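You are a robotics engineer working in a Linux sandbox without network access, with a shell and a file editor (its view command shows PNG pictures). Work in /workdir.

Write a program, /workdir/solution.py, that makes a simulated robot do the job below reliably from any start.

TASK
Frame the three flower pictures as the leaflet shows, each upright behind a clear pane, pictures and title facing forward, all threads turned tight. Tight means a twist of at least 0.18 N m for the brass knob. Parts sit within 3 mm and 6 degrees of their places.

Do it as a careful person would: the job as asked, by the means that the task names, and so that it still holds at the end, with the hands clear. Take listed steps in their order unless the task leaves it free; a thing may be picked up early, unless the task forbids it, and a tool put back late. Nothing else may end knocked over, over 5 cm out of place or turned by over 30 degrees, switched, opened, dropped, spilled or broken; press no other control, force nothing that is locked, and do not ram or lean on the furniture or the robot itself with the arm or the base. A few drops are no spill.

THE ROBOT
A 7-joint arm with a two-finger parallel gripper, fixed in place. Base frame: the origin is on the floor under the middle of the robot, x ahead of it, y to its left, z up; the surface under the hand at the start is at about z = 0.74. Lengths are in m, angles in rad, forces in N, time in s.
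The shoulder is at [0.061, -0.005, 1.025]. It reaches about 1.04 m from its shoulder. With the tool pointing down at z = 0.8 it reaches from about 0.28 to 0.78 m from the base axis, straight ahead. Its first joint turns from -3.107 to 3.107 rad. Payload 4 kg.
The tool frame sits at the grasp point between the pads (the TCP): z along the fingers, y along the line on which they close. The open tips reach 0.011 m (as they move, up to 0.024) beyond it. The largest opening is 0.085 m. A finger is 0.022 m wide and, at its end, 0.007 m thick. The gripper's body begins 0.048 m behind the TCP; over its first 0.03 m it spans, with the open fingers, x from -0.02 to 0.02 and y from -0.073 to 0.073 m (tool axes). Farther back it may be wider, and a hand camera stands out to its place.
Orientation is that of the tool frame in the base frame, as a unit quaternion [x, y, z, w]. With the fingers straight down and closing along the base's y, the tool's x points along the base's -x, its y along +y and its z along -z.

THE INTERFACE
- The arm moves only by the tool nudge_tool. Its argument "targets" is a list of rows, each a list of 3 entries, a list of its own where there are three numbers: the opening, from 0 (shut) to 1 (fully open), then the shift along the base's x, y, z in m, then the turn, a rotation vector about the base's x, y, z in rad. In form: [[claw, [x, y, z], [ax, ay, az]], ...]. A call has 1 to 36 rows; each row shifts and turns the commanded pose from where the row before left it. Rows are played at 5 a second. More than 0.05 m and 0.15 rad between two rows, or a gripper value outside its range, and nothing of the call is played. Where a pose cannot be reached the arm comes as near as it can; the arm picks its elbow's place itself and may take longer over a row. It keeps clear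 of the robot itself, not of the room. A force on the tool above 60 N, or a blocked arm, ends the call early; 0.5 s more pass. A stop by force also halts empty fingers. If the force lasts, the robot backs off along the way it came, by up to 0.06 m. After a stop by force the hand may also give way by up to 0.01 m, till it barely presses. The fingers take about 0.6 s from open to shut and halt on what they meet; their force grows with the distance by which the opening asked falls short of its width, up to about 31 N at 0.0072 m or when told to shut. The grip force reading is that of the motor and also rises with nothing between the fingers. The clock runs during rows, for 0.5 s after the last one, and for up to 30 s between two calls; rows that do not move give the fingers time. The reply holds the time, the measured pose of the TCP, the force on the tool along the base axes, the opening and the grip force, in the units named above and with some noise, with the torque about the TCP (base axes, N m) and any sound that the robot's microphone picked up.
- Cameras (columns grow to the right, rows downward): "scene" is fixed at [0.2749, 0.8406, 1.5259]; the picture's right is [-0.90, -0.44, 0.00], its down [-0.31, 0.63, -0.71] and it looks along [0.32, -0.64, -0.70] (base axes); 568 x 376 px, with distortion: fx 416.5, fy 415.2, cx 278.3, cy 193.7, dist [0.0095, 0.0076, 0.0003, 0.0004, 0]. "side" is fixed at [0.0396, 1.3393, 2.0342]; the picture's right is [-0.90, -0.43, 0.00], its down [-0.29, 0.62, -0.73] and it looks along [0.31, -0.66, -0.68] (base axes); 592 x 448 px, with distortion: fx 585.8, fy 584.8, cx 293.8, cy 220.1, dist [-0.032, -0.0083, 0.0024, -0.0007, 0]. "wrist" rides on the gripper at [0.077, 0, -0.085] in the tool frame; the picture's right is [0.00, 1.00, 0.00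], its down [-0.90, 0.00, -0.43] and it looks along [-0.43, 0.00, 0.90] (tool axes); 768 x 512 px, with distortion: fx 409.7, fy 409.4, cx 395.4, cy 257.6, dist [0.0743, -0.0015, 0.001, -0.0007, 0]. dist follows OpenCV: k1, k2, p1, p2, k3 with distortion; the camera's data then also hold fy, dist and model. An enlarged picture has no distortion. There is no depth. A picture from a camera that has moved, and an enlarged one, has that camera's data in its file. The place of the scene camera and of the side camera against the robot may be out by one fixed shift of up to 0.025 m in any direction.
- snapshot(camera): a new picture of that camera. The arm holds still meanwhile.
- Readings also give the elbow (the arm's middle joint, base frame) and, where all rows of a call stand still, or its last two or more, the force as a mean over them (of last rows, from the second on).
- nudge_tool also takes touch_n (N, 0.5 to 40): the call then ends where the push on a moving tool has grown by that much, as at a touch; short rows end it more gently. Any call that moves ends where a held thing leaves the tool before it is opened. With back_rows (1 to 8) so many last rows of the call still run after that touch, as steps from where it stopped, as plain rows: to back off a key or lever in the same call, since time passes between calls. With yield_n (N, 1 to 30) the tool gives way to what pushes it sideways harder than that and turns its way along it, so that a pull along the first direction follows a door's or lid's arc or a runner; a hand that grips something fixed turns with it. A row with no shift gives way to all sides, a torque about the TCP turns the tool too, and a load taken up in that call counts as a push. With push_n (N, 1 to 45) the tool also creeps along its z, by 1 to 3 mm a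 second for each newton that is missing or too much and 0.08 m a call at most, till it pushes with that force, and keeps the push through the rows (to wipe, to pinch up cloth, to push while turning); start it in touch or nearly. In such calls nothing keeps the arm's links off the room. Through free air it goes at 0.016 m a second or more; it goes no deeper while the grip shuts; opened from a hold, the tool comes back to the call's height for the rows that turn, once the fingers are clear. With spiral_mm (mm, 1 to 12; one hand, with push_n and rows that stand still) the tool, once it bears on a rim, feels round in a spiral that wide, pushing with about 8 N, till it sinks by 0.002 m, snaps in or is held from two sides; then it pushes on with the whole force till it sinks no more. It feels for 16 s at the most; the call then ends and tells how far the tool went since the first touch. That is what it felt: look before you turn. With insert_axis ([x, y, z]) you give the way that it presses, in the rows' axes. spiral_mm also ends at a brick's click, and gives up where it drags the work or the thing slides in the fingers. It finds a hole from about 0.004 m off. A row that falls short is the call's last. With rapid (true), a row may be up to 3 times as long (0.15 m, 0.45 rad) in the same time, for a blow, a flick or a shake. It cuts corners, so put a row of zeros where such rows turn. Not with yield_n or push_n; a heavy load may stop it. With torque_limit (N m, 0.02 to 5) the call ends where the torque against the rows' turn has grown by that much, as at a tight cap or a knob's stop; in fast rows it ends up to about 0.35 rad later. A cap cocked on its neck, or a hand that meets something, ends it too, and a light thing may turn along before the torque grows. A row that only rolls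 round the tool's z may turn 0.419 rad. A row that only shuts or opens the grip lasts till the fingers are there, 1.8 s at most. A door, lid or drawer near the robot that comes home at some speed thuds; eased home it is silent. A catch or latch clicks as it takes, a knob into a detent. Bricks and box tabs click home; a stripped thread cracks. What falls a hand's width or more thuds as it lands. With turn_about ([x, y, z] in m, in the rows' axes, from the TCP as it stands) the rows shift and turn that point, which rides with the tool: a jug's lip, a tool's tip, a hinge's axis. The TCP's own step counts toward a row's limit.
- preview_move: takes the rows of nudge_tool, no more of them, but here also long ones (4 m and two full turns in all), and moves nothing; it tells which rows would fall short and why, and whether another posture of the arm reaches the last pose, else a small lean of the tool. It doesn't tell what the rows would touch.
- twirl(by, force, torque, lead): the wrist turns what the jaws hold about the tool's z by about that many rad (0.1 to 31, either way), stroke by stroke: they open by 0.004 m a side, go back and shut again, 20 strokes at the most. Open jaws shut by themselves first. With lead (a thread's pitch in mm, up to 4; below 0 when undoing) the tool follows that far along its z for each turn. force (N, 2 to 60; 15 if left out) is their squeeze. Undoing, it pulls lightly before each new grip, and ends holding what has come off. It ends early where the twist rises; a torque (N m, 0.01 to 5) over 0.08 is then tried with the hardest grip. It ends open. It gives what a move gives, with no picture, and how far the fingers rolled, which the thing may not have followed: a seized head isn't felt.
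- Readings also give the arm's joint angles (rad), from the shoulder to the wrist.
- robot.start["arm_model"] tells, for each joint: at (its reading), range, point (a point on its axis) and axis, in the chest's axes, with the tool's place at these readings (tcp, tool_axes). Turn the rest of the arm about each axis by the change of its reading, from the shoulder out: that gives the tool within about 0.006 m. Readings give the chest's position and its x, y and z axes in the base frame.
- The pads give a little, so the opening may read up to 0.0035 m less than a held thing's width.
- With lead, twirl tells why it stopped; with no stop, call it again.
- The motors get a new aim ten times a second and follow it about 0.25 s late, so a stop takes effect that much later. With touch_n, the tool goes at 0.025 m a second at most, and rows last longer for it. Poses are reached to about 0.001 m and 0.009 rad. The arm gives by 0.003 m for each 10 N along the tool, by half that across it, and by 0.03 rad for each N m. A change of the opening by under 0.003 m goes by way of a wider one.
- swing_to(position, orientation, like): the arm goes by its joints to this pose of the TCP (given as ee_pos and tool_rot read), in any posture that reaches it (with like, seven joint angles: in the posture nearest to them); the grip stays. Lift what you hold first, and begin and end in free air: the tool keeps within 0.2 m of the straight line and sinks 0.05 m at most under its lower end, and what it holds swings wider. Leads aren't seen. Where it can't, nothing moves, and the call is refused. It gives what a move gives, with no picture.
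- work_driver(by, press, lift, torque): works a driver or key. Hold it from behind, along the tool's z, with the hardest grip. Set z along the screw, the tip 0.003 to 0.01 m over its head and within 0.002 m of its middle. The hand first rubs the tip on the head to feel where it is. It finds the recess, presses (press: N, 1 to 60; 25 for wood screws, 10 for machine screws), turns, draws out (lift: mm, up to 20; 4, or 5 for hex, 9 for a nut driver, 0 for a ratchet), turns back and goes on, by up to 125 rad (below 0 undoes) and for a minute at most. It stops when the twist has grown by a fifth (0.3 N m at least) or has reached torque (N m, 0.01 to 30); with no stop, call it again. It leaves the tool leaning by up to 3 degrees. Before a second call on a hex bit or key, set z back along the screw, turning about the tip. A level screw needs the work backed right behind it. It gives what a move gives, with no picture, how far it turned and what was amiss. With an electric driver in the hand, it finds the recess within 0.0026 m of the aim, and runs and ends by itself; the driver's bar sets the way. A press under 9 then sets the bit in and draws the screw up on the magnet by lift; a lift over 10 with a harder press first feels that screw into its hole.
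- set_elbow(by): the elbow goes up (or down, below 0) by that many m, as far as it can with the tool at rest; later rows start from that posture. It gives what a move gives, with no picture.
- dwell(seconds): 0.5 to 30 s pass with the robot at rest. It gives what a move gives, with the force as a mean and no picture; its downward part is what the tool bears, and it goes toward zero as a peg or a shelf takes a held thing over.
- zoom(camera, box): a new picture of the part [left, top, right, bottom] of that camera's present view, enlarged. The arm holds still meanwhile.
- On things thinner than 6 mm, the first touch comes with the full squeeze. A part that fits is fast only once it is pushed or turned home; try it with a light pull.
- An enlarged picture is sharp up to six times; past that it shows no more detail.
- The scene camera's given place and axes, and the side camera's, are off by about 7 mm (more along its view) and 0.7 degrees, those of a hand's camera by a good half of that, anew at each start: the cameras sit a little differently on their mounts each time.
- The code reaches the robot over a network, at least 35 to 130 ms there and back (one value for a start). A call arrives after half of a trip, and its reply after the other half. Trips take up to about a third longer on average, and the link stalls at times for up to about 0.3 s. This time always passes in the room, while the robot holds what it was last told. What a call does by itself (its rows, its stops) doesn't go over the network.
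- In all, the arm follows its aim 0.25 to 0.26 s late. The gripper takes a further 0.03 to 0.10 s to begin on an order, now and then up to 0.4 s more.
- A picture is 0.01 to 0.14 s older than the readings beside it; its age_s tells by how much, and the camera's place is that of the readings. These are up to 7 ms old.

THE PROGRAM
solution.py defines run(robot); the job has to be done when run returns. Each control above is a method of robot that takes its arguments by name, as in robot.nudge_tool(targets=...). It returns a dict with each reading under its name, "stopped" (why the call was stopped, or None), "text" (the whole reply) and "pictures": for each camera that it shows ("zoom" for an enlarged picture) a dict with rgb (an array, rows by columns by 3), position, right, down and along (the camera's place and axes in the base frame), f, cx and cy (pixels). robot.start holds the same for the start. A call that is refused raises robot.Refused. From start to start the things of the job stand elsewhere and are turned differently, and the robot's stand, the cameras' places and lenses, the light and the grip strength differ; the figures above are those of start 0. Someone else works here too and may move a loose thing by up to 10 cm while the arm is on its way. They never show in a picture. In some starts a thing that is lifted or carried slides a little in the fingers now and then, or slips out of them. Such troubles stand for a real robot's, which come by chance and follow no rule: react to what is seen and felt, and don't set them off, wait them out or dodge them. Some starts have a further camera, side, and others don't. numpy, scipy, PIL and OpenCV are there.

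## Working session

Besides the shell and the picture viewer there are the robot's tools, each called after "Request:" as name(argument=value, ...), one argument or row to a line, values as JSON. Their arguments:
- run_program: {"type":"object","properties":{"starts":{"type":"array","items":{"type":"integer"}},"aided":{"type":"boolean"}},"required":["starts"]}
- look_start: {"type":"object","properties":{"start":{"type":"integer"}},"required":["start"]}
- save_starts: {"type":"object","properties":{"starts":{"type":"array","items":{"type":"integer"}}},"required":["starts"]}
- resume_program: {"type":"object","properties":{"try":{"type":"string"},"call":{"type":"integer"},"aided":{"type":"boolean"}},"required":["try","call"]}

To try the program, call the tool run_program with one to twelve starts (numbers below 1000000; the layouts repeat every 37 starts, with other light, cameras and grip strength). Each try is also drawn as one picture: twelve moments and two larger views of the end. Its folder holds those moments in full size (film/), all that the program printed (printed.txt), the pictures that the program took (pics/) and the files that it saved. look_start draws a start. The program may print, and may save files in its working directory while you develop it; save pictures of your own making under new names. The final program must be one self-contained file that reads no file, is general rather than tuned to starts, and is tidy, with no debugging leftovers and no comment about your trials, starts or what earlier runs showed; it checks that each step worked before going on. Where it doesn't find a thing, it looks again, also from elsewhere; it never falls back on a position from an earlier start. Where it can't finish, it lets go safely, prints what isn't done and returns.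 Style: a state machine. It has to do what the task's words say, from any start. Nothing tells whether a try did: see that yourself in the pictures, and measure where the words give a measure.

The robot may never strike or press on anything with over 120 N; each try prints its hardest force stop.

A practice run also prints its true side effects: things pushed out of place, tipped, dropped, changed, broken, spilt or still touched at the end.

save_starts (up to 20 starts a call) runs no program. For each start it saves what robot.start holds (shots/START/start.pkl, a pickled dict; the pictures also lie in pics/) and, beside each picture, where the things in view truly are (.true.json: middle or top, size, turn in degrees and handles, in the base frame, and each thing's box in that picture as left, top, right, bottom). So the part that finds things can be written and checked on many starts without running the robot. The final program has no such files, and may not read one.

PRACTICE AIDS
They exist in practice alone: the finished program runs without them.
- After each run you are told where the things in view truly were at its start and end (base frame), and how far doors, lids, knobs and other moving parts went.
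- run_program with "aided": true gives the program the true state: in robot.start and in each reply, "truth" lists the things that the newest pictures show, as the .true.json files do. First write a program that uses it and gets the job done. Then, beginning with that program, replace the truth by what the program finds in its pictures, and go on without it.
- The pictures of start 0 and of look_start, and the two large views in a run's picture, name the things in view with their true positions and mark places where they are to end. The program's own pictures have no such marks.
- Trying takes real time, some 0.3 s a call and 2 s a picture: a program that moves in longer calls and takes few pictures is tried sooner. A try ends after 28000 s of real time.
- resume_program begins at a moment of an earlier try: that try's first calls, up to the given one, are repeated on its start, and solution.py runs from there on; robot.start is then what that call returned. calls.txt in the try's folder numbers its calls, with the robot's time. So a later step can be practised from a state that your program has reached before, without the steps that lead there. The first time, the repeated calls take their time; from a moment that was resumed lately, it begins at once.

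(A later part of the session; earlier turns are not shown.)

```bash
cd /workdir; grep -v "== \(grasp\|carry\|choose\|approach\)" runs/008_start0/printed.txt | cut -c1-190
```

```text
#0 t0 == survey [0.173, 0.527, 0.766, 1.443, -0.368, 1.319, -2.524]
#15 t19 fixture 0.968 0.965 [0.2 -0.1 -0.4 | -0 0 0] mount [ 4.965 -3.024  2.126  2.636 -5.246 -3.076]
#15 t19 plan post [-0.153 -0.205  0.014] to [0.    0.144 0.077] tilt 70 cost 0.400 fall 0.000
#18 t26 seen 0.950 [-0.2 0.3 -0.0 | 0 -0 0]
#21 t30 at grasp [-0.2 -1.0 0.4 | -5 1 3] [0.0, -0.5, -0.4]
#22 t31 gripped 0.022 30.800 [-0.1 -1.0 0.3 | -5 1 3] [0.6, 0.3, -0.1]
#23 t31 held first 0.929 [-0.1 0.3 -0.1 | -1 1 -4] end [-0.1 -0.7 -0.0 | -4 -1 0] 0.022
#26 t37 == put [1.546, 0.965, 1.122, 1.588, 0.724, 0.215, -1.723]
#27 t37 held hover 0.935 [-0.1 0.2 0.2 | -1 0 -4] end [0.2 -0.6 -0.2 | -4 -0 0] 0.022
#29 t39 over [ -0.4  -0.1 143. ] [-3.  3.  0.] [0.4, -0.3, 0.1] [-0.02, 0.01, 0.03]
#30 t41 entry False [ -1.1   0.4 128.7] [-6.  0.  1.] [0.2, -0.6, -0.8] [0.04, -0.12, 0.07]
#31 t47 down False [0.3 0.6 7.1] [-3.  0. -2.] [-0.4, -2.7, 1.3] [-0.01, -0.04, -0.05]
#32 t49 seat True [-0.2  0.7  0.6] [-3. -2.  0.] [1.3, -0.8, 0.7] [0.03, -0.05, 0.0]
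#35 t52 put 0.922 [0.6 0.6 -0.3 | 0 -2 -0]
#35 t52 plan post [-0.153 -0.37   0.014] to [0.    0.048 0.077] tilt 75 cost 1.100 fall 0.000
#38 t59 seen 0.948 [-0.1 0.4 -0.0 | -0 -0 -2]
#41 t63 at grasp [-0.0 0.6 -0.8 | -1 -3 -4] [0.7, 0.2, 0.3]
#42 t64 gripped 0.022 30.700 [-0.2 0.6 -0.6 | -1 -1 -4] [0.2, -0.5, 0.7]
#43 t64 held first 0.919 [-0.1 -0.1 -0.3 | 0 3 1] end [-0.2 0.1 -0.0 | 1 -3 -0] 0.022
#47 t77 ELBOW [0.2343, 0.2906, 1.2771] [1.051, 0.925, 0.302, 1.915, -0.96, -0.92, 0.12] [0.6454, 0.3239, 0.9045] time: 76.7 | ee_pos: [0.6454, 0.3239, 0.9045] | tool_rot: [0.794, -0.001, 0.6
#47 t77 == put [1.051, 0.925, 0.302, 1.915, -0.96, -0.92, 0.12]
#48 t77 held hover 0.866 [-0.2 -0.0 -0.6 | -0 -9 0] end [-1.0 0.0 -0.1 | 0 9 -0] 0.022
#50 t79 over [ 0.2 -0.3 74.3] [ 1.  2. -2.] [0.8, 0.0, -0.1] [0.03, -0.03, 0.03]
#51 t82 entry False [ 0.5 -0.2 61.8] [ 3.  2. -0.] [0.4, 1.2, -0.9] [0.07, 0.03, 0.04]
#52 t84 down False [ 0.4 -0.1  8.4] [4. 1. 5.] [-1.5, 3.9, 0.9] [-0.03, -0.02, 0.05]
#53 t86 seat True [ 0.6 -0.   4.1] [ 2. -5.  1.] [-0.1, 2.0, -0.4] [-0.03, 0.01, 0.01]
#56 t90 put 0.932 [-0.9 0.2 0.8 | 1 3 -2]
#56 t90 plan post [-0.153 -0.26   0.014] to [ 0.    -0.048  0.077] tilt 80 cost 1.200 fall 0.000
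#59 t96 seen 0.953 [-0.3 0.3 -0.0 | -0 -0 2]
#62 t100 at grasp [0.7 0.1 -0.2 | -2 -8 2] [0.2, 0.2, 0.0]
#63 t101 gripped 0.022 30.700 [0.6 0.2 -0.2 | -2 -8 -0] [-0.5, -0.3, -0.2]
#64 t101 held first 0.811 [-1.0 -0.0 0.4 | -0 -4 -0] end [-0.2 0.0 -1.0 | -0 4 -0] 0.022
#67 t108 == put [0.382, 0.831, -0.4, 2.136, -0.686, -1.403, 0.363]
#68 t108 held hover 0.885 [0.4 -0.0 -0.1 | 0 3 -0] end [0.3 0.0 0.4 | -0 -3 0] 0.022
#70 t110 over [-1.  -0.1 74.2] [ 2. -1.  4.] [-0.2, 1.5, -0.3] [-0.02, 0.01, 0.02]
#71 t112 entry False [-0.1 -0.2 62.2] [ 0. -3.  3.] [0.6, -0.5, -0.6] [0.0, -0.04, 0.0]
#72 t115 down False [0.9 0.3 7.2] [ 2. -1.  4.] [-0.2, 0.0, -0.3] [0.04, -0.01, 0.03]
#73 t117 seat True [0.3 0.4 0.1] [ 2. -3.  4.] [0.5, 0.2, 0.8] [-0.04, 0.02, 0.01]
#76 t120 put 0.860 [0.5 0.2 -0.4 | -0 0 3]
#76 t120 plan post [-0.153 -0.315  0.014] to [-0.104 -0.339  0.057] tilt 80 cost 1.500 fall 0.000
#79 t126 seen 0.964 [0.0 -0.2 0.0 | -0 0 1]
#82 t130 at grasp [-1.8 -0.4 -1.7 | 0 2 3] [0.1, -0.6, 0.1]
#83 t132 gripped 0.022 31.000 [-1.8 -0.4 -1.7 | 0 2 1] [-0.2, -0.4, 1.2]
#84 t132 held first 0.892 [-0.2 0.1 -0.2 | 0 12 -2] end [1.0 -0.2 -0.1 | -2 -12 0] 0.022
#88 t144 ELBOW [0.0732, -0.4173, 1.0574] [-1.525, 1.503, -1.035, 2.218, 1.222, -0.356, 0.571] [0.5442, -0.0744, 0.8723] time: 143.9 | ee_pos: [0.5442, -0.0744, 0.8723] | tool_rot: [0.737, 0.
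#88 t144 == put [-1.525, 1.503, -1.035, 2.218, 1.222, -0.356, 0.571]
#89 t144 held hover 0.915 [-0.4 0.0 0.3 | -0 6 -1] end [0.8 -0.1 -0.4 | -1 -6 0] 0.022
#91 t146 over [-0.6  1.6  3.4] [ 1. -5.  8.] [-0.8, -0.7, -0.3] [0.02, 0.02, 0.02]
#92 t148 seat True [0.4 0.5 0.7] [ 2. -4.  6.] [0.5, 0.3, 0.6] [0.01, -0.04, 0.01]
#95 t150 put 0.958 [1.2 -0.4 0.1 | -2 -2 2]
#95 t150 plan post [-0.104 -0.339  0.057] to [-0.    -0.144  0.077] tilt 55 cost 0.000 fall 0.000
#98 t153 seen 0.939 [1.2 0.3 -0.0 | -0 -0 1]
#101 t157 at grasp [1.3 -0.0 0.4 | 2 -5 -0] [0.4, 0.6, 0.3]
#102 t158 gripped 0.022 30.700 [1.4 -0.2 0.2 | 2 -5 -0] [-0.7, 0.8, 0.5]
#103 t158 held first 0.906 [-0.3 -0.0 -0.1 | -0 2 -0] end [-0.0 -0.0 -0.2 | -0 -2 -0] 0.022
#106 t165 == put [0.154, 0.318, -0.271, 1.976, 1.754, 0.389, -1.946]
#107 t165 held hover 0.935 [0.1 0.1 -0.4 | -0 3 -1] end [0.0 -0.1 0.3 | -1 -3 -0] 0.022
#109 t167 over [ -0.3   1.2 142.9] [ 0.  4. -0.] [0.5, 1.0, -0.1] [-0.02, 0.03, -0.01]
#110 t169 entry False [  0.2  -0.4 129.7] [ 0.  4. -0.] [0.8, 0.1, -0.4] [0.04, 0.0, 0.0]
#111 t175 down False [-0.2  0.6  6.5] [ 0.  4. -0.] [1.2, -0.9, -1.3] [0.04, -0.28, 0.01]
#112 t177 seat False [ 0.5 -0.3 -0. ] [ 0.  2. -0.] [-1.3, 2.3, 3.1] [-0.02, 0.01, 0.01]
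#115 t180 put 0.959 [0.6 -0.7 -0.1 | -2 4 -1]
#115 t180 plan fern [-0.07   0.34   0.056] to [0.006 0.096 0.076] tilt 60 cost 0.384 fall 0.048
#118 t185 seen 0.773 [-0.1 -0.2 -0.1 | -0 -0 -1]
#121 t189 at grasp [-2.0 1.6 4.0 | -5 -5 5] [0.4, -0.3, -0.8]
#122 t190 gripped 0.081 30.300 [-2.4 1.1 3.2 | 0 -5 1] [0.5, 2.3, 0.4]
#123 t190 held first 0.930 [-0.3 0.1 1.5 | -1 -12 -0] end [-0.0 -0.2 -1.0 | -1 12 -1] 0.081
#126 t195 == put [0.553, 0.679, -0.447, 1.546, 1.641, 0.92, -1.929]
#127 t195 held hover 0.986 [0.4 0.2 0.9 | -2 -8 0] end [0.1 -0.2 -0.0 | -1 8 -2] 0.081
#129 t197 over [  0.2   1.  118.2] [-1. -2.  2.] [0.6, 1.0, -0.5] [0.01, 0.0, -0.02]
#130 t199 entry False [ -0.   -0.9 106.3] [-1. -2.  2.] [-0.4, 0.2, 0.1] [0.02, -0.02, 0.01]
#131 t202 down False [-0.9  0.3 47.6] [-1. -3.  2.] [1.0, -0.1, -0.6] [-0.01, 0.0, -0.02]
#134 t205 put 0.987 [0.6 0.0 0.2 | -0 -3 2]
#134 t205 plan rose [-0.18   0.27   0.056] to [ 0.006 -0.     0.076] tilt 60 cost 0.224 fall 0.028
#137 t208 seen 0.699 [0.1 -0.5 -0.1 | -0 -0 -1]
#140 t212 at grasp [-1.4 -1.0 -0.6 | -1 4 0] [-0.6, 0.2, -0.3]
#141 t214 gripped 0.081 30.400 [-1.4 -1.0 -0.8 | -1 4 0] [0.3, 0.7, -1.0]
#142 t214 held first 0.889 [-1.1 0.3 1.8 | -0 -1 -2] end [0.9 -0.5 -1.9 | -2 1 0] 0.081
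#145 t219 == put [0.379, 0.571, -0.445, 1.805, 1.824, 0.806, -2.117]
#146 t219 held hover 0.945 [-2.4 -0.1 3.3 | 0 -7 -1] end [1.0 0.0 -3.6 | -1 7 1] 0.081
#148 t221 over [ -1.1   0.3 118.4] [-0.  9. -4.] [-0.4, 0.4, -0.1] [0.0, -0.03, 0.0]
#149 t223 entry False [  0.8   0.4 104.8] [ 0.  9. -1.] [-0.5, 0.6, 1.1] [-0.03, 0.04, -0.01]
#150 t227 down False [-0.   0.7 29.1] [ 0.  9. -1.] [0.0, 0.5, 0.2] [0.01, -0.05, -0.03]
#153 t230 put 0.987 [0.0 -0.0 -0.6 | 0 -2 -3]
#153 t230 plan poppy [0.04  0.26  0.056] to [ 0.006 -0.096  0.076] tilt 60 cost 0.384 fall 0.048
#156 t233 seen 0.503 [0.0 0.2 -0.0 | 0 0 4]
#159 t237 at grasp [-1.3 0.0 -0.2 | -4 4 -1] [0.3, 0.2, 0.2]
#160 t239 gripped 0.081 30.800 [-1.1 -0.1 -0.6 | -4 4 -1] [0.1, 0.4, 0.5]
#161 t239 held first 0.910 [-0.4 -0.1 1.3 | 1 8 0] end [1.8 0.1 -1.1 | 0 -8 1] 0.081
#164 t244 == put [0.127, 0.452, -0.494, 1.962, 1.976, 0.665, -2.178]
#165 t244 held hover 0.979 [-2.0 -0.1 3.0 | 0 -11 0] end [0.6 0.1 -3.1 | 0 11 0] 0.081
#167 t246 over [  0.6   0.1 117.1] [-2.  1.  1.] [0.6, 0.5, 0.2] [-0.02, -0.01, -0.01]
#168 t248 entry False [ -0.6  -0.5 106.6] [ 0. -1.  0.] [-0.5, -0.2, 1.4] [0.04, -0.08, 0.02]
#169 t251 down False [ 1.1 -0.7 46.9] [-1.  2. -1.] [0.1, -0.7, 0.3] [0.03, 0.01, 0.01]
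#172 t254 put 1.000 [0.7 0.0 -0.3 | -0 -6 4]
#172 t254 plan pane [-0.04  -0.29   0.056] to [-0.007  0.096  0.076] tilt 20 cost 0.552 fall 0.044
#175 t259 seen 0.975 [-0.1 0.1 -0.0 | -0 0 1]
#178 t264 at grasp [2.1 0.2 -0.2 | 3 1 4] [0.2, 0.3, -0.1]
#179 t265 gripped 0.081 31.000 [1.7 -0.0 -0.7 | 3 1 4] [-0.9, 0.0, -0.9]
#180 t265 held first 0.966 [0.3 0.1 -0.3 | -0 -10 -1] end [-0.8 -0.2 0.5 | -0 10 1] 0.081
#183 t271 == put [0.442, 0.89, -0.705, 0.695, 0.801, 1.454, -0.874]
#184 t271 held hover 0.980 [-0.3 0.2 0.6 | -1 1 -1] end [0.0 -0.3 -0.6 | -1 -1 1] 0.081
#186 t273 over [ -0.6   1.6 117.4] [-6.  0. -1.] [-0.5, 0.0, -1.2] [0.0, -0.01, 0.01]
#187 t275 entry False [  0.2  -1.1 104.4] [-6.  0. -1.] [0.0, 0.3, -0.4] [0.03, 0.02, 0.01]
#188 t278 down False [ 0.3  0.5 45.3] [-6.  0. -1.] [-0.1, 0.2, 0.0] [-0.01, -0.05, -0.01]
#191 t281 put 0.960 [-0.1 -0.0 0.2 | 0 -2 1]
#191 t281 plan pane [ 0.015 -0.29   0.056] to [-0.007 -0.     0.076] tilt 20 cost 0.392 fall 0.024
#194 t287 seen 0.988 [-0.1 0.3 -0.0 | 0 0 3]
#197 t291 at grasp [-0.4 0.4 0.4 | 5 -5 4] [0.7, 1.1, 0.4]
#198 t292 gripped 0.081 30.800 [-0.2 0.8 0.3 | -1 -1 3] [0.1, -0.2, 0.5]
#199 t292 held first 0.664 [-1.1 0.1 1.9 | -0 37 -0] end [3.2 -0.1 -2.2 | -0 -37 0] 0.081
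#202 t297 == put [0.161, 0.756, -0.777, 1.077, 0.773, 1.251, -0.885]
#203 t297 held hover 0.810 [-0.2 -0.0 -0.6 | 0 6 0] end [0.2 0.1 0.5 | 0 -6 -0] 0.081
#205 t299 over [  0.    0.2 118.7] [ 2. -4. -2.] [0.3, 0.3, -0.3] [0.0, -0.01, 0.03]
#206 t301 entry False [  0.3   1.7 105.5] [ 2. -4. -2.] [-0.4, -0.6, -0.8] [-0.01, 0.01, 0.01]
#207 t305 down False [ 0.3 -1.1 23.5] [ 2. -4. -2.] [0.7, 1.6, 0.7] [0.06, 0.0, 0.02]
#210 t308 put 0.973 [0.1 -0.0 0.2 | -0 -1 -4]
#210 t308 plan pane [ 0.07  -0.29   0.056] to [-0.007 -0.096  0.076] tilt 60 cost 0.384 fall 0.048
#213 t314 seen 0.798 [0.1 -0.0 -0.1 | 0 -0 -1]
#216 t318 at grasp [-1.3 -0.6 0.9 | 2 -0 -7] [0.9, -0.4, -0.5]
#217 t320 gripped 0.081 30.500 [-0.9 -0.3 -0.2 | 2 -0 -7] [-0.1, 0.7, -0.5]
#218 t320 held first 0.979 [-0.2 -0.1 0.5 | 0 -0 1] end [0.3 0.2 -0.5 | 1 0 -0] 0.081
#221 t325 == put [-0.082, 0.522, -0.805, 1.988, 1.99, 0.824, -2.112]
#222 t325 held hover 0.889 [-0.8 -0.1 1.0 | 0 -5 2] end [-0.0 0.3 -1.1 | 2 5 -1] 0.081
#224 t327 over [ -0.3  -0.5 117.7] [ 0. -0. -0.] [-0.6, 0.8, -0.6] [0.02, 0.05, -0.01]
#225 t329 entry False [ -0.5  -1.2 108.2] [ 3. -0.  2.] [0.4, 1.4, -0.1] [0.08, 0.01, 0.02]
#226 t332 down False [ 0.4 -0.9 46.3] [-2. -0. -1.] [0.1, -0.3, -0.6] [0.01, -0.01, -0.02]
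#229 t335 put 0.973 [0.5 -0.0 0.3 | -0 -2 -3]
#229 t335 plan top rail [-0.105  0.     0.007] to [-0.124  0.006  0.007] tilt 10 cost 1.900 fall 0.000
#232 t341 seen 1.000 [-0.6 0.0 -0.1 | 0 -0 0]
#235 t346 at grasp [0.2 -1.6 0.1 | 1 -3 7] [0.2, 0.7, 0.0]
#236 t347 gripped 0.032 30.800 [0.0 -1.3 0.0 | -2 -3 7] [1.1, 0.1, -1.0]
#237 t347 held first 0.974 [-0.3 -0.2 1.3 | 1 6 -4] end [-0.2 0.0 -1.4 | 6 0 4] 0.032
#240 t350 == put [-0.122, 1.141, -1.152, 1.503, 1.016, 1.059, 0.401]
#241 t350 held hover 0.975 [-0.3 -0.2 1.5 | 1 5 -4] end [-0.2 0.0 -1.5 | 5 0 4] 0.032
#243 t352 over [-0.4 -1.1  3.9] [ 3. -5.  4.] [-0.5, 0.3, -0.9] [0.0, -0.01, 0.06]
#244 t354 seat True [-0.4 -1.1  0.2] [ 1. -3.  4.] [-0.5, -1.0, -0.3] [0.2, -0.01, 0.04]
#247 t356 put 1.000 [-0.7 -0.0 -1.8 | -2 -0 8]
#247 t356 plan top rail [-0.124  0.006  0.007] to [-0.     0.     0.141] tilt 55 cost 0.400 fall 0.000
#250 t364 ELBOW [0.3879, -0.122, 1.2603] [-0.332, 0.984, -0.354, 1.709, -0.925, 0.869, 2.435] [0.5418, 0.2018, 0.8166] time: 364.1 | ee_pos: [0.5418, 0.2018, 0.8166] | tool_rot: [0.628, 0.62
#251 t364 seen 0.976 [-0.7 -1.0 -0.1 | -0 -0 4]
#254 t368 at grasp [1.5 -0.7 -0.1 | 4 -2 6] [-0.6, 0.3, -0.5]
#255 t370 gripped 0.032 30.800 [1.3 -0.5 -0.3 | 0 0 4] [-0.1, -0.9, 3.0]
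#256 t370 held first 0.937 [-0.5 -0.3 1.5 | 3 5 -2] end [-0.4 1.0 -1.2 | 5 0 3] 0.032
#259 t374 == put [-0.14, 0.923, -0.29, 1.166, -0.806, 1.175, 1.901]
#260 t374 held hover 0.941 [-0.5 -0.2 1.3 | 2 13 -2] end [-0.3 1.0 -1.0 | 13 0 3] 0.032
#262 t376 over [-0.1  0.4 27.1] [-0. -1. -1.] [-0.4, 0.4, -1.9] [0.0, 0.01, 0.01]
#263 t378 entry False [-0.1  1.3 15.3] [-1. -1. -2.] [0.1, -1.6, -0.6] [-0.01, 0.0, 0.07]
#264 t379 down False [-0.1  1.1 13.8] [ 2. -5.  1.] [-1.1, 0.5, 8.3] [-0.05, 0.01, 0.0]
#265 t380 seat True [-0.2  1.1 13.6] [12. -6.  2.] [0.2, -0.4, 0.5] [0.1, -0.01, 0.02]
#268 t383 put 0.967 [0.2 0.8 -0.6 | 5 -0 1]
#268 t383 plan knob [-0.242 -0.088  0.003] to [-0.     0.144  0.163] tilt 20 cost 0.444 fall 0.000
#271 t391 seen 0.745 [0.2 -0.1 -0.0 | -0 0 -0]
#274 t395 at grasp [1.0 -0.0 -0.9 | -3 1 -2] [-0.7, -0.4, 0.1]
#275 t396 gripped 0.026 30.300 [0.9 -0.0 -1.2 | -3 1 -2] [0.0, 0.4, 0.8]
#276 t396 held first 0.889 [-0.5 -0.1 -0.0 | 0 -4 0] end [-0.6 0.1 -0.2 | 0 4 -0] 0.026
#279 t401 == put [0.838, 0.923, 0.426, 0.742, -0.145, 1.225, -0.592]
#280 t401 held hover 0.917 [-0.8 -0.1 -0.1 | 0 -6 0] end [-0.9 0.1 -0.1 | 0 6 -0] 0.026
#282 t403 over [-0.1  0.1 14.1] [ 4. -2.  1.] [-0.2, 0.2, -0.6] [-0.01, 0.02, 0.03]
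```

```bash
cd /workdir && ls -la . src dev runs && wc -l src/*.py dev/*.py
```

```text
.:
total 136
drwxr-xr-x  8 agent agent  4096 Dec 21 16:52 .
drwxr-xr-x 22 root  root   4096 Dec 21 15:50 ..
-rw-r--r--  1 agent agent   231 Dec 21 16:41 build.py
drwxr-xr-x  2 agent agent  4096 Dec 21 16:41 dev
drwxr-xr-x  2 agent agent  4096 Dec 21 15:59 pics
drwxr-xr-x 12 agent agent  4096 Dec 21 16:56 runs
drwxr-xr-x 22 agent agent  4096 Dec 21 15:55 shots
-rw-r--r--  1 agent agent 50973 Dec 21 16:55 solution.py
drwxr-xr-x  2 agent agent  4096 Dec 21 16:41 src
drwxr-xr-x  3 agent agent  4096 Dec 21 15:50 start0
-rw-r--r--  1 agent agent   530 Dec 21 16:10 t1.py
-rw-r--r--  1 agent agent  1117 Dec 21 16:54 t10.py
-rw-r--r--  1 agent agent  2960 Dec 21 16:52 t11.py
-rw-r--r--  1 agent agent  1186 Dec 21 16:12 t2.py
-rw-r--r--  1 agent agent  1472 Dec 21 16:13 t3.py
-rw-r--r--  1 agent agent  2779 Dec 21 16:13 t4.py
-rw-r--r--  1 agent agent  1142 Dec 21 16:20 t5.py
-rw-r--r--  1 agent agent  2956 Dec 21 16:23 t6.py
-rw-r--r--  1 agent agent   433 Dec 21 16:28 t7.py
-rw-r--r--  1 agent agent  2136 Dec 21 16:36 t8.py
-rw-r--r--  1 agent agent   182 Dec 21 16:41 t9.py

dev:
total 87112
drwxr-xr-x 2 agent agent     4096 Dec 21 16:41 .
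drwxr-xr-x 8 agent agent     4096 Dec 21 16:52 ..
-rw-r--r-- 1 agent agent  9701980 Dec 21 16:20 C1.pkl
-rw-r--r-- 1 agent agent  9701980 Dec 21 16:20 C16.pkl
-rw-r--r-- 1 agent agent 15171169 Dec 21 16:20 C3.pkl
-rw-r--r-- 1 agent agent  9701980 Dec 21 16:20 C5.pkl
-rw-r--r-- 1 agent agent 15340973 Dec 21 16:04 S4.pkl
-rw-r--r-- 1 agent agent 29501771 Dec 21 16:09 S5.pkl
-rw-r--r-- 1 agent agent     5139 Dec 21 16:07 base.py
-rw-r--r-- 1 agent agent      859 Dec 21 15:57 e1.py
-rw-r--r-- 1 agent agent     1285 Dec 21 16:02 e2.py
-rw-r--r-- 1 agent agent     1408 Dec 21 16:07 e3.py
-rw-r--r-- 1 agent agent     1699 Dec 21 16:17 e4.py
-rw-r--r-- 1 agent agent     1240 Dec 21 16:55 fake.py
-rw-r--r-- 1 agent agent     1722 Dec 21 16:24 fit1.pkl
-rw-r--r-- 1 agent agent     5487 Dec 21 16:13 geo.py
-rw-r--r-- 1 agent agent     2275 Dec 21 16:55 harness.py
-rw-r--r-- 1 agent agent     2661 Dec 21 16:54 lib.py
-rw-r--r-- 1 agent agent      184 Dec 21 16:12 m0.npy
-rw-r--r-- 1 agent agent      557 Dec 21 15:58 mont.py
-rw-r--r-- 1 agent agent     1340 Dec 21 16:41 run1.py
-rw-r--r-- 1 agent agent      740 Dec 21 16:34 truth.py

runs:
total 48
drwxr-xr-x 12 agent agent 4096 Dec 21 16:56 .
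drwxr-xr-x  8 agent agent 4096 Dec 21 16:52 ..
drwxr-xr-x  4 agent agent 4096 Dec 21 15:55 002_start0
drwxr-xr-x  4 agent agent 4096 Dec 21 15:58 003_start0
drwxr-xr-x  4 agent agent 4096 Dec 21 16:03 004_start0
drwxr-xr-x  4 agent agent 4096 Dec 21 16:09 005_start0
drwxr-xr-x  4 agent agent 4096 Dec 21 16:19 006_start1
drwxr-xr-x  4 agent agent 4096 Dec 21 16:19 006_start16
drwxr-xr-x  4 agent agent 4096 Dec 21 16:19 006_start3
drwxr-xr-x  4 agent agent 4096 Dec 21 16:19 006_start5
drwxr-xr-x  4 agent agent 4096 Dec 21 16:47 007_start0
drwxr-xr-x  4 agent agent 4096 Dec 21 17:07 008_start0

src:
total 68
drwxr-xr-x 2 agent agent 4096 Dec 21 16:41 .
drwxr-xr-x 8 agent agent 4096 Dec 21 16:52 ..
-rw-r--r-- 1 agent agent 6125 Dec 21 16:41 a_geometry.py
-rw-r--r-- 1 agent agent 8949 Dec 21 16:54 b_shapes.py
-rw-r--r-- 1 agent agent 7370 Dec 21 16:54 c_vision.py
-rw-r--r-- 1 agent agent 9634 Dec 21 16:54 d_arm.py
-rw-r--r-- 1 agent agent 5290 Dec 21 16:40 e_plan.py
-rw-r--r-- 1 agent agent 9231 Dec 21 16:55 g_job.py
  168 src/a_geometry.py
  168 src/b_shapes.py
  146 src/c_vision.py
  184 src/d_arm.py
  115 src/e_plan.py
  179 src/g_job.py
   93 dev/base.py
   22 dev/e1.py
   29 dev/e2.py
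   28 dev/e3.py
   25 dev/e4.py
   16 dev/fake.py
   94 dev/geo.py
   38 dev/harness.py
   43 dev/lib.py
   11 dev/mont.py
   25 dev/run1.py
   15 dev/truth.py
 1399 total
```

```bash
cd /workdir && cat src/a_geometry.py src/b_shapes.py
```

```text
"""Builds the standing frame: posts, pictures, panes, top rail, knobs and title plate.

Poses are 4 x 4 matrices in the base frame unless said otherwise. The fixture's frame has its
origin on the framing board under the middle of the row of rods, x to the back, y to the left and
z up. A part's frame has these same axes when the part sits in its place.
"""
import functools
import itertools
from dataclasses import dataclass, field

import cv2
import numpy as np
from scipy.spatial.transform import Rotation

X, Y, Z = np.eye(3)


# ---------------------------------------------------------------------------------- poses

def unit(v):
    return v / np.maximum(np.linalg.norm(v, axis=-1, keepdims=True), 1e-12)


def pose(position=(0, 0, 0), rotation=None):
    matrix = np.eye(4)
    matrix[:3, 3] = position
    if rotation is not None:
        matrix[:3, :3] = rotation
    return matrix


def rotation_of(vector):
    return cv2.Rodrigues(np.asarray(vector, float))[0]


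def turn(axis, degrees):
    return pose(rotation=rotation_of(np.radians(degrees) * axis))


def twist(six):
    return pose(six[:3], rotation_of(six[3:]))


def inverse(a):
    return pose(-a[:3, :3].T @ a[:3, 3], a[:3, :3].T)


def apply(a, points):
    return points @ a[:3, :3].T + a[:3, 3]


def shifted(a, by):
    return pose(a[:3, 3] + by, a[:3, :3])


def turn_between(a, b):
    return Rotation.from_matrix(b[:3, :3] @ a[:3, :3].T).as_rotvec()


def distance(a, b):
    return float(np.linalg.norm(b[:3, 3] - a[:3, 3]))


def angle(a, b):
    return float(np.linalg.norm(turn_between(a, b)))


# ---------------------------------------------------------------------------------- boxes

@dataclass
class Boxes:
    """Oriented boxes: middles (n, 3), axes in columns (n, 3, 3) and half sizes (n, 3)."""
    middle: np.ndarray
    axes: np.ndarray
    half: np.ndarray

    @staticmethod
    def spanning(*spans):
        """From (x0, x1, y0, y1, z0, z1) for each box."""
        s = np.array(spans, float).reshape(-1, 3, 2)
        return Boxes(s.mean(2), np.tile(np.eye(3), (len(s), 1, 1)), np.abs(s[..., 1] - s[..., 0]) / 2)

    @staticmethod
    def of_size(size):
        return Boxes(np.zeros((1, 3)), np.eye(3)[None], np.array([size]) / 2)

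    def __add__(self, other):
        return Boxes(np.vstack([self.middle, other.middle]), np.vstack([self.axes, other.axes]),
                     np.vstack([self.half, other.half]))

    def __getitem__(self, which):
        return Boxes(self.middle[which], self.axes[which], self.half[which])

    def at(self, poses):
        """The boxes moved to a pose, or to each of several."""
        a = np.reshape(poses, (-1, 1, 4, 4))
        middle = (a[..., :3, :3] @ self.middle[..., None])[..., 0] + a[..., :3, 3]
        return Boxes(middle.reshape(-1, 3), (a[..., :3, :3] @ self.axes).reshape(-1, 3, 3), np.tile(self.half, (len(a), 1)))

    def grown(self, by):
        return Boxes(self.middle, self.axes, np.maximum(self.half + by, 1e-4))

    def corners(self):
        signs = np.array(list(itertools.product((-1, 1), repeat=3)))
        return self.middle[:, None] + np.einsum("nij,nkj->nki", self.axes, signs * self.half[:, None])

    def hide(self, eye, points):
        """Which points lie behind or inside a box, seen from the eye."""
        hidden = np.zeros(len(points), bool)
        for middle, axes, half in zip(self.middle, self.axes, self.half):
            start, ray = (eye - middle) @ axes, (points - eye) @ axes + 1e-12
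            near, far = (-half - start) / ray, (half - start) / ray
            enter, leave = np.minimum(near, far).max(1), np.maximum(near, far).min(1)
            hidden |= (enter < leave) & (enter < 1) & (enter > 0)
        return hidden

    def gap(self, other, most=0.03):
        """The least gap to other boxes, up to most, by separating axes; below 0 where they overlap."""
        offset = other.middle[None] - self.middle[:, None]
        mine, theirs = (np.einsum("nij,nj->ni", np.abs(b.axes), b.half) for b in (self, other))
        i, j = np.nonzero((np.abs(offset) - mine[:, None] - theirs).max(2) < most)
        if len(i) == 0:
            return most
        a, b = self.axes[i].transpose(0, 2, 1), other.axes[j].transpose(0, 2, 1)
        across = a[:, :, None, [1, 2, 0]] * b[:, None, :, [2, 0, 1]] - a[:, :, None, [2, 0, 1]] * b[:, None, :, [1, 2, 0]]
        axes = np.concatenate([a, b, unit(across.reshape(-1, 9, 3) + 1e-9)], 1)
        apart = np.abs(axes @ offset[i, j][..., None]) - np.abs(axes @ self.axes[i]) @ self.half[i][..., None] \
            - np.abs(axes @ other.axes[j]) @ other.half[j][..., None]
        return min(most, float(apart.max(1).min()))

    def clear_of(self, other, margin):
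        return self.gap(other, margin) >= margin


NO_BOXES = Boxes.spanning()


# ---------------------------------------------------------------------------------- outlines
# An outline has one row for each point: place (3), tangent (3) and the radius by which a round
# surface stands off that place, to the left or the right as seen.

def line(a, b, step=0.004, radius=0.0):
    a, b = np.array(a, float), np.array(b, float)
    count = max(2, round(np.linalg.norm(b - a) / step))
    points = a + (np.arange(count)[:, None] + 0.5) / count * (b - a)
    return np.c_[points, np.tile(unit(b - a), (count, 1)), np.full(count, radius)]


def circle(middle, radius, count=16):
    t = np.arange(count) * 2 * np.pi / count
    return np.c_[middle + radius * np.c_[np.cos(t), np.sin(t), 0 * t], -np.sin(t), np.cos(t), 0 * t, 0 * t]


def rectangle(x0, x1, y0, y1, z, step=0.004):
    corners = [(x0, y0, z), (x1, y0, z), (x1, y1, z), (x0, y1, z)]
    return np.vstack([line(corners[i - 1], corners[i], step) for i in range(4)])


def cuboid(size, step=0.004):
    x, y, z = np.array(size) / 2
    return np.vstack([rectangle(-x, x, -y, y, s * z, step) for s in (-1, 1)]
                     + [line((s * x, t * y, -z), (s * x, t * y, z), step) for s in (-1, 1) for t in (-1, 1)])


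def cylinder(x, y, z0, z1, radius, step=0.004):
    return np.vstack([line((x, y, z0), (x, y, z1), step, s * radius) for s in (-1, 1)])


# ---------------------------------------------------------------------------------- the hand

FULL_OPENING = 0.085
CAMERA = pose((0.0769, 0, -0.0845), np.column_stack([Y, unit(np.array([-0.902, 0, -0.431])),
                                                   unit(np.array([-0.431, 0, 0.902]))]))


def tip_reach(opening):
    """How far the finger tips stand beyond the TCP."""
    return np.sqrt(0.05715 ** 2 - (opening / 2 - 0.005) ** 2) - 0.0321


@functools.lru_cache(64)
def hand(opening, spare=0.0):
    """The gripper with its camera, in the tool frame, with room to spare round all but the finger tips."""
    tip, half, fingers, links = tip_reach(opening), opening / 2, [], []
    for s in (-1, 1):
        fingers += [(-0.011, 0.011, s * half, s * (half + 0.0075), tip - 0.038, tip),
                    (-0.009, 0.009, s * half, s * (half + 0.0155), tip - 0.040, tip - 0.005)]
        links += [(-0.020, 0.020, s * (half + 0.001 + spare), s * (half + 0.034), tip - 0.070, tip - 0.036)]
    knuckle = 0.062 + 0.165 * opening
    return Boxes.spanning(*fingers) + Boxes.spanning(
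        *links, (-0.020, 0.020, -knuckle, knuckle, -0.100, -0.047),
        (-0.038, 0.038, -0.038, 0.038, -0.260, -0.075),
        (-0.055, -0.031, -0.017, 0.017, -0.124, -0.084),
        (0.066, 0.099, -0.022, 0.022, -0.137, -0.087),
        (0.000, 0.079, -0.045, 0.045, -0.173, -0.137),
        (-0.055, 0.055, -0.055, 0.055, -0.370, -0.260)).grown(spare)


def finger_outline(opening):
    """The edges of the pads that the wrist camera sees, in the tool frame."""
    tip, half, lines = tip_reach(opening), opening / 2, []
    for s in (-1, 1):
        inner, outer = s * (half + 0.0015), s * (half + 0.0068)
        lines += [line((0.011, y, tip - 0.036), (0.011, y, tip - 0.008), 0.003) for y in (inner, outer)]
        lines += [line((x, inner + s * 0.001, z), (x, outer - s * 0.001, z), 0.0008)
                  for x, z in ((0.011, tip - 0.038), (0.0095, tip - 0.0015))]
        lines += [line((-0.011, s * half, tip - 0.02), (-0.011, s * half, tip - 0.006), 0.003),
                  line((-0.006, s * half, tip), (0.006, s * half, tip), 0.003)]
    return np.vstack(lines)


# ---------------------------------------------------------------------------------- the fixture

@dataclass(eq=False)
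class Shape:
    outline: np.ndarray
    solid: Boxes


BOARD = (-0.230, 0.110, -0.410, 0.410)
TABLE_LEVEL = -0.012
FOOT = (-0.0498, 0.0338, -0.1695, 0.1695)
ROD_Y, ROD_TOP, PIN_Y, PIN_TOP, ROD_RADIUS = 0.144, 0.158, 0.048, 0.090, 0.003
RODS = [(s * y, top) for s in (-1, 1) for y, top in ((ROD_Y, ROD_TOP), (PIN_Y, PIN_TOP))]
PICTURE_STANDS = [(-0.18, 0.27), (-0.07, 0.34), (0.04, 0.26)]
PANE_STANDS = [(-0.04, -0.29), (0.015, -0.29), (0.07, -0.29)]
PLATE_STAND = (-0.18, 0.10)
SLOT_X = -0.038
FITTINGS = ([(s * 0.0157, s * 0.020, -0.16, 0.16, 0.02, 0.0257) for s in (-1, 1)]
            + [(SLOT_X - 0.006, SLOT_X + 0.006, -0.04, 0.04, 0.02, 0.026)]
            + [(x - 0.008, x + 0.008, y - 0.045, y + 0.045, 0, 0.014) for x, y in PICTURE_STANDS + PANE_STANDS]
            + [(x - 0.008, x + 0.008, y - 0.040, y + 0.040, 0, 0.007) for x, y in [PLATE_STAND]])
GROUND = Boxes.spanning((-0.8, 0.8, -1, 1, -0.1, TABLE_LEVEL), (*BOARD, TABLE_LEVEL, 0))
FURNITURE = Boxes.spanning((*FOOT, 0, 0.02), *FITTINGS,
                           *[(-ROD_RADIUS, ROD_RADIUS, y - ROD_RADIUS, y + ROD_RADIUS, 0, top) for y, top in RODS])
ROUGH_FIXTURE = Shape(np.vstack([rectangle(*FOOT, 0.019), rectangle(*BOARD, -0.0003, 0.01)]
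                                + [cylinder(0, y, 0.03, top - 0.01, ROD_RADIUS) for y, top in RODS]),
                      Boxes.spanning((*FOOT, 0, 0.0188)))
FIXTURE = Shape(np.vstack([ROUGH_FIXTURE.outline] + [rectangle(*span[:4], span[5]) for span in FITTINGS]
                          + [circle(np.array([0, y, top]), 0.002, 8) for y, top in RODS]), ROUGH_FIXTURE.solid)


# ---------------------------------------------------------------------------------- the parts

HALF_TURNS = [pose(), turn(Z, 180), turn(Y, 180), turn(X, 180)]


@dataclass(eq=False)
class Grasp:
    tool: np.ndarray        # the tool's pose in the part's frame
    width: float
    tilt: float             # degrees between the fingers and the part's down, above 0 with the camera on top
    cost: float


@dataclass(eq=False)
class Kind(Shape):
    name: str
    size: np.ndarray
    grasps: list
    tilts: tuple            # pairs of tilt and cost for setting the part in; low where the camera sees its lower end
    alike: list             # the turns that leave the part as it is
    rests: list             # the turns in which it can be put down for a new grip
    fall: float = 0.0       # how far it may slide into its place when let go

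    def tilt_cost(self, grasp):
        return np.interp(grasp.tilt, *zip(*self.tilts), left=np.inf, right=np.inf)


def grasps_across(closing, width, points, depths=((0.007, 0.0), (0.003, 0.5))):
    """Grasps all round a closing axis: the pads reach by each depth beyond each point. Both come with a cost."""
    grasps = []
    for degrees, side in itertools.product(range(-180, 180, 5), (1, -1)):
        rotation = turn(side * closing, degrees)[:3, :3] @ np.column_stack([np.cross(Z, side * closing),
                                                                            side * closing, -Z])
        tilt = round(np.degrees(np.arctan2(rotation[2, 0], -rotation[2, 2])))
        for (point, cost), (depth, extra) in itertools.product(points, depths):
            tool = pose(point - (tip_reach(width) - depth) * rotation[:, 2], rotation)
            grasps.append(Grasp(tool, width, tilt, cost + extra))
    return grasps


def block(name, size, grasps, tilts, alike, rests=(), marks=(), fall=0.0):
    return Kind(np.vstack([cuboid(size, 0.003), *marks]), Boxes.of_size(size), name, np.array(size), grasps,
                tilts, alike, list(rests), fall)


def sheet(name, size, alike, fall):
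    """A thin upright part, held by its side edges near the top."""
    ends = (1, -1) if len(alike) > 1 else (1,)
    points = [(end * (size[2] / 2 - down) * Z, cost) for end in ends
              for down, cost in ((0.005, 0), (0.001, 0.4), (-0.002, 0.9))]
    tilts = ((-45, 1.2), (-15, 0.6), (0, 0.4), (15, 0.2), (25, 0.2), (35, 1.5), (50, 1.5), (55, 0.2), (60, 0), (70, 0.8))
    return block(name, size, grasps_across(Y, size[1], points, ((0.007, 0.0),)), tilts, alike, fall=fall)


POST_POINTS = [(z * Z, cost) for z, cost in ((0.042, 0), (0.02, 0.3), (0, 0.5), (-0.02, 0.3), (-0.042, 0))]
POST = block("post", (0.028, 0.022, 0.114),
             grasps_across(Y, 0.022, POST_POINTS) + grasps_across(X, 0.028, POST_POINTS),
             ((-50, 1.5), (-20, 0.7), (0, 0.2), (15, 0.2), (25, 0.8), (45, 0.8), (55, 0), (65, 0), (75, 0.8), (90, 2)),
             HALF_TURNS, rests=[pose(), turn(X, 180)],
             marks=[line((s * 0.014, y, -0.054), (s * 0.014, y, 0.054)) for s in (-1, 1) for y in (-0.007, 0.007)]
             + [circle(s * 0.057 * Z, 0.0035) for s in (-1, 1)])
PICTURES = [sheet(name, (0.003, 0.081, 0.112), HALF_TURNS[:1], 0.055) for name in ("fern", "rose", "poppy")]
PANE = sheet("pane", (0.003, 0.081, 0.112), HALF_TURNS, 0.055)
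PLATE = sheet("title plate", (0.003, 0.070, 0.022), HALF_TURNS[:1], 0.008)
RAIL = block("top rail", (0.032, 0.324, 0.014),
             grasps_across(X, 0.032, [((0, y, 0.003), 12 * abs(y)) for y in (0, -0.03, 0.03, -0.06, 0.06)],
                           ((0.006, 0.0), (0.002, 0.2), (-0.002, 0.4), (-0.005, 1.0))),
             ((-45, 3), (30, 3), (45, 1.5), (55, 0)), HALF_TURNS[:2], rests=[pose()],
             marks=[circle(np.array([0, s * ROD_Y, 0.007]), 0.0043) for s in (-1, 1)])
KNOB_TURNS = [turn(Z, degrees) for degrees in range(0, 360, 30)]
KNOB = Kind(np.vstack([circle(0.010 * Z, 0.0128, 24), circle(-0.002 * Z, 0.0128, 24)]),
            Boxes.spanning((-0.009, 0.009, -0.009, 0.009, -0.015, 0.015)), "knob", np.array([0.026, 0.026, 0.030]),
            [], ((-45, 1), (0, 0), (45, 1)), KNOB_TURNS, [pose()])
KNOB.grasps = [Grasp(spin @ g.tool, g.width, g.tilt, g.cost) for spin in KNOB_TURNS[:6]
               for g in grasps_across(Y, 0.025, [(0.006 * Z, 0)])]


@dataclass(eq=False)
class Place:
    """Where a part goes, in the fixture's frame; entry is how far above it the part begins to engage."""
    kind: Kind
    pose: np.ndarray
    entry: float


BAYS = (0.096, 0.0, -0.096)     # from the viewer's left, in the order of PICTURES
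PLACES = ([Place(POST, pose((0, y, 0.077)), top - 0.02) for y, top in sorted(RODS, reverse=True)]
          + [Place(kind, pose((0.0065, y, 0.076)), 0.114) for kind, y in zip(PICTURES, BAYS)]
          + [Place(PANE, pose((-0.0065, y, 0.076)), 0.114) for y in BAYS]
          + [Place(RAIL, pose((0, 0, 0.141)), ROD_TOP - 0.134)]
          + [Place(KNOB, pose((0, s * ROD_Y, 0.163)), ROD_TOP - 0.148) for s in (1, -1)]
          + [Place(PLATE, pose((SLOT_X, 0, 0.031)), 0.006)])
```

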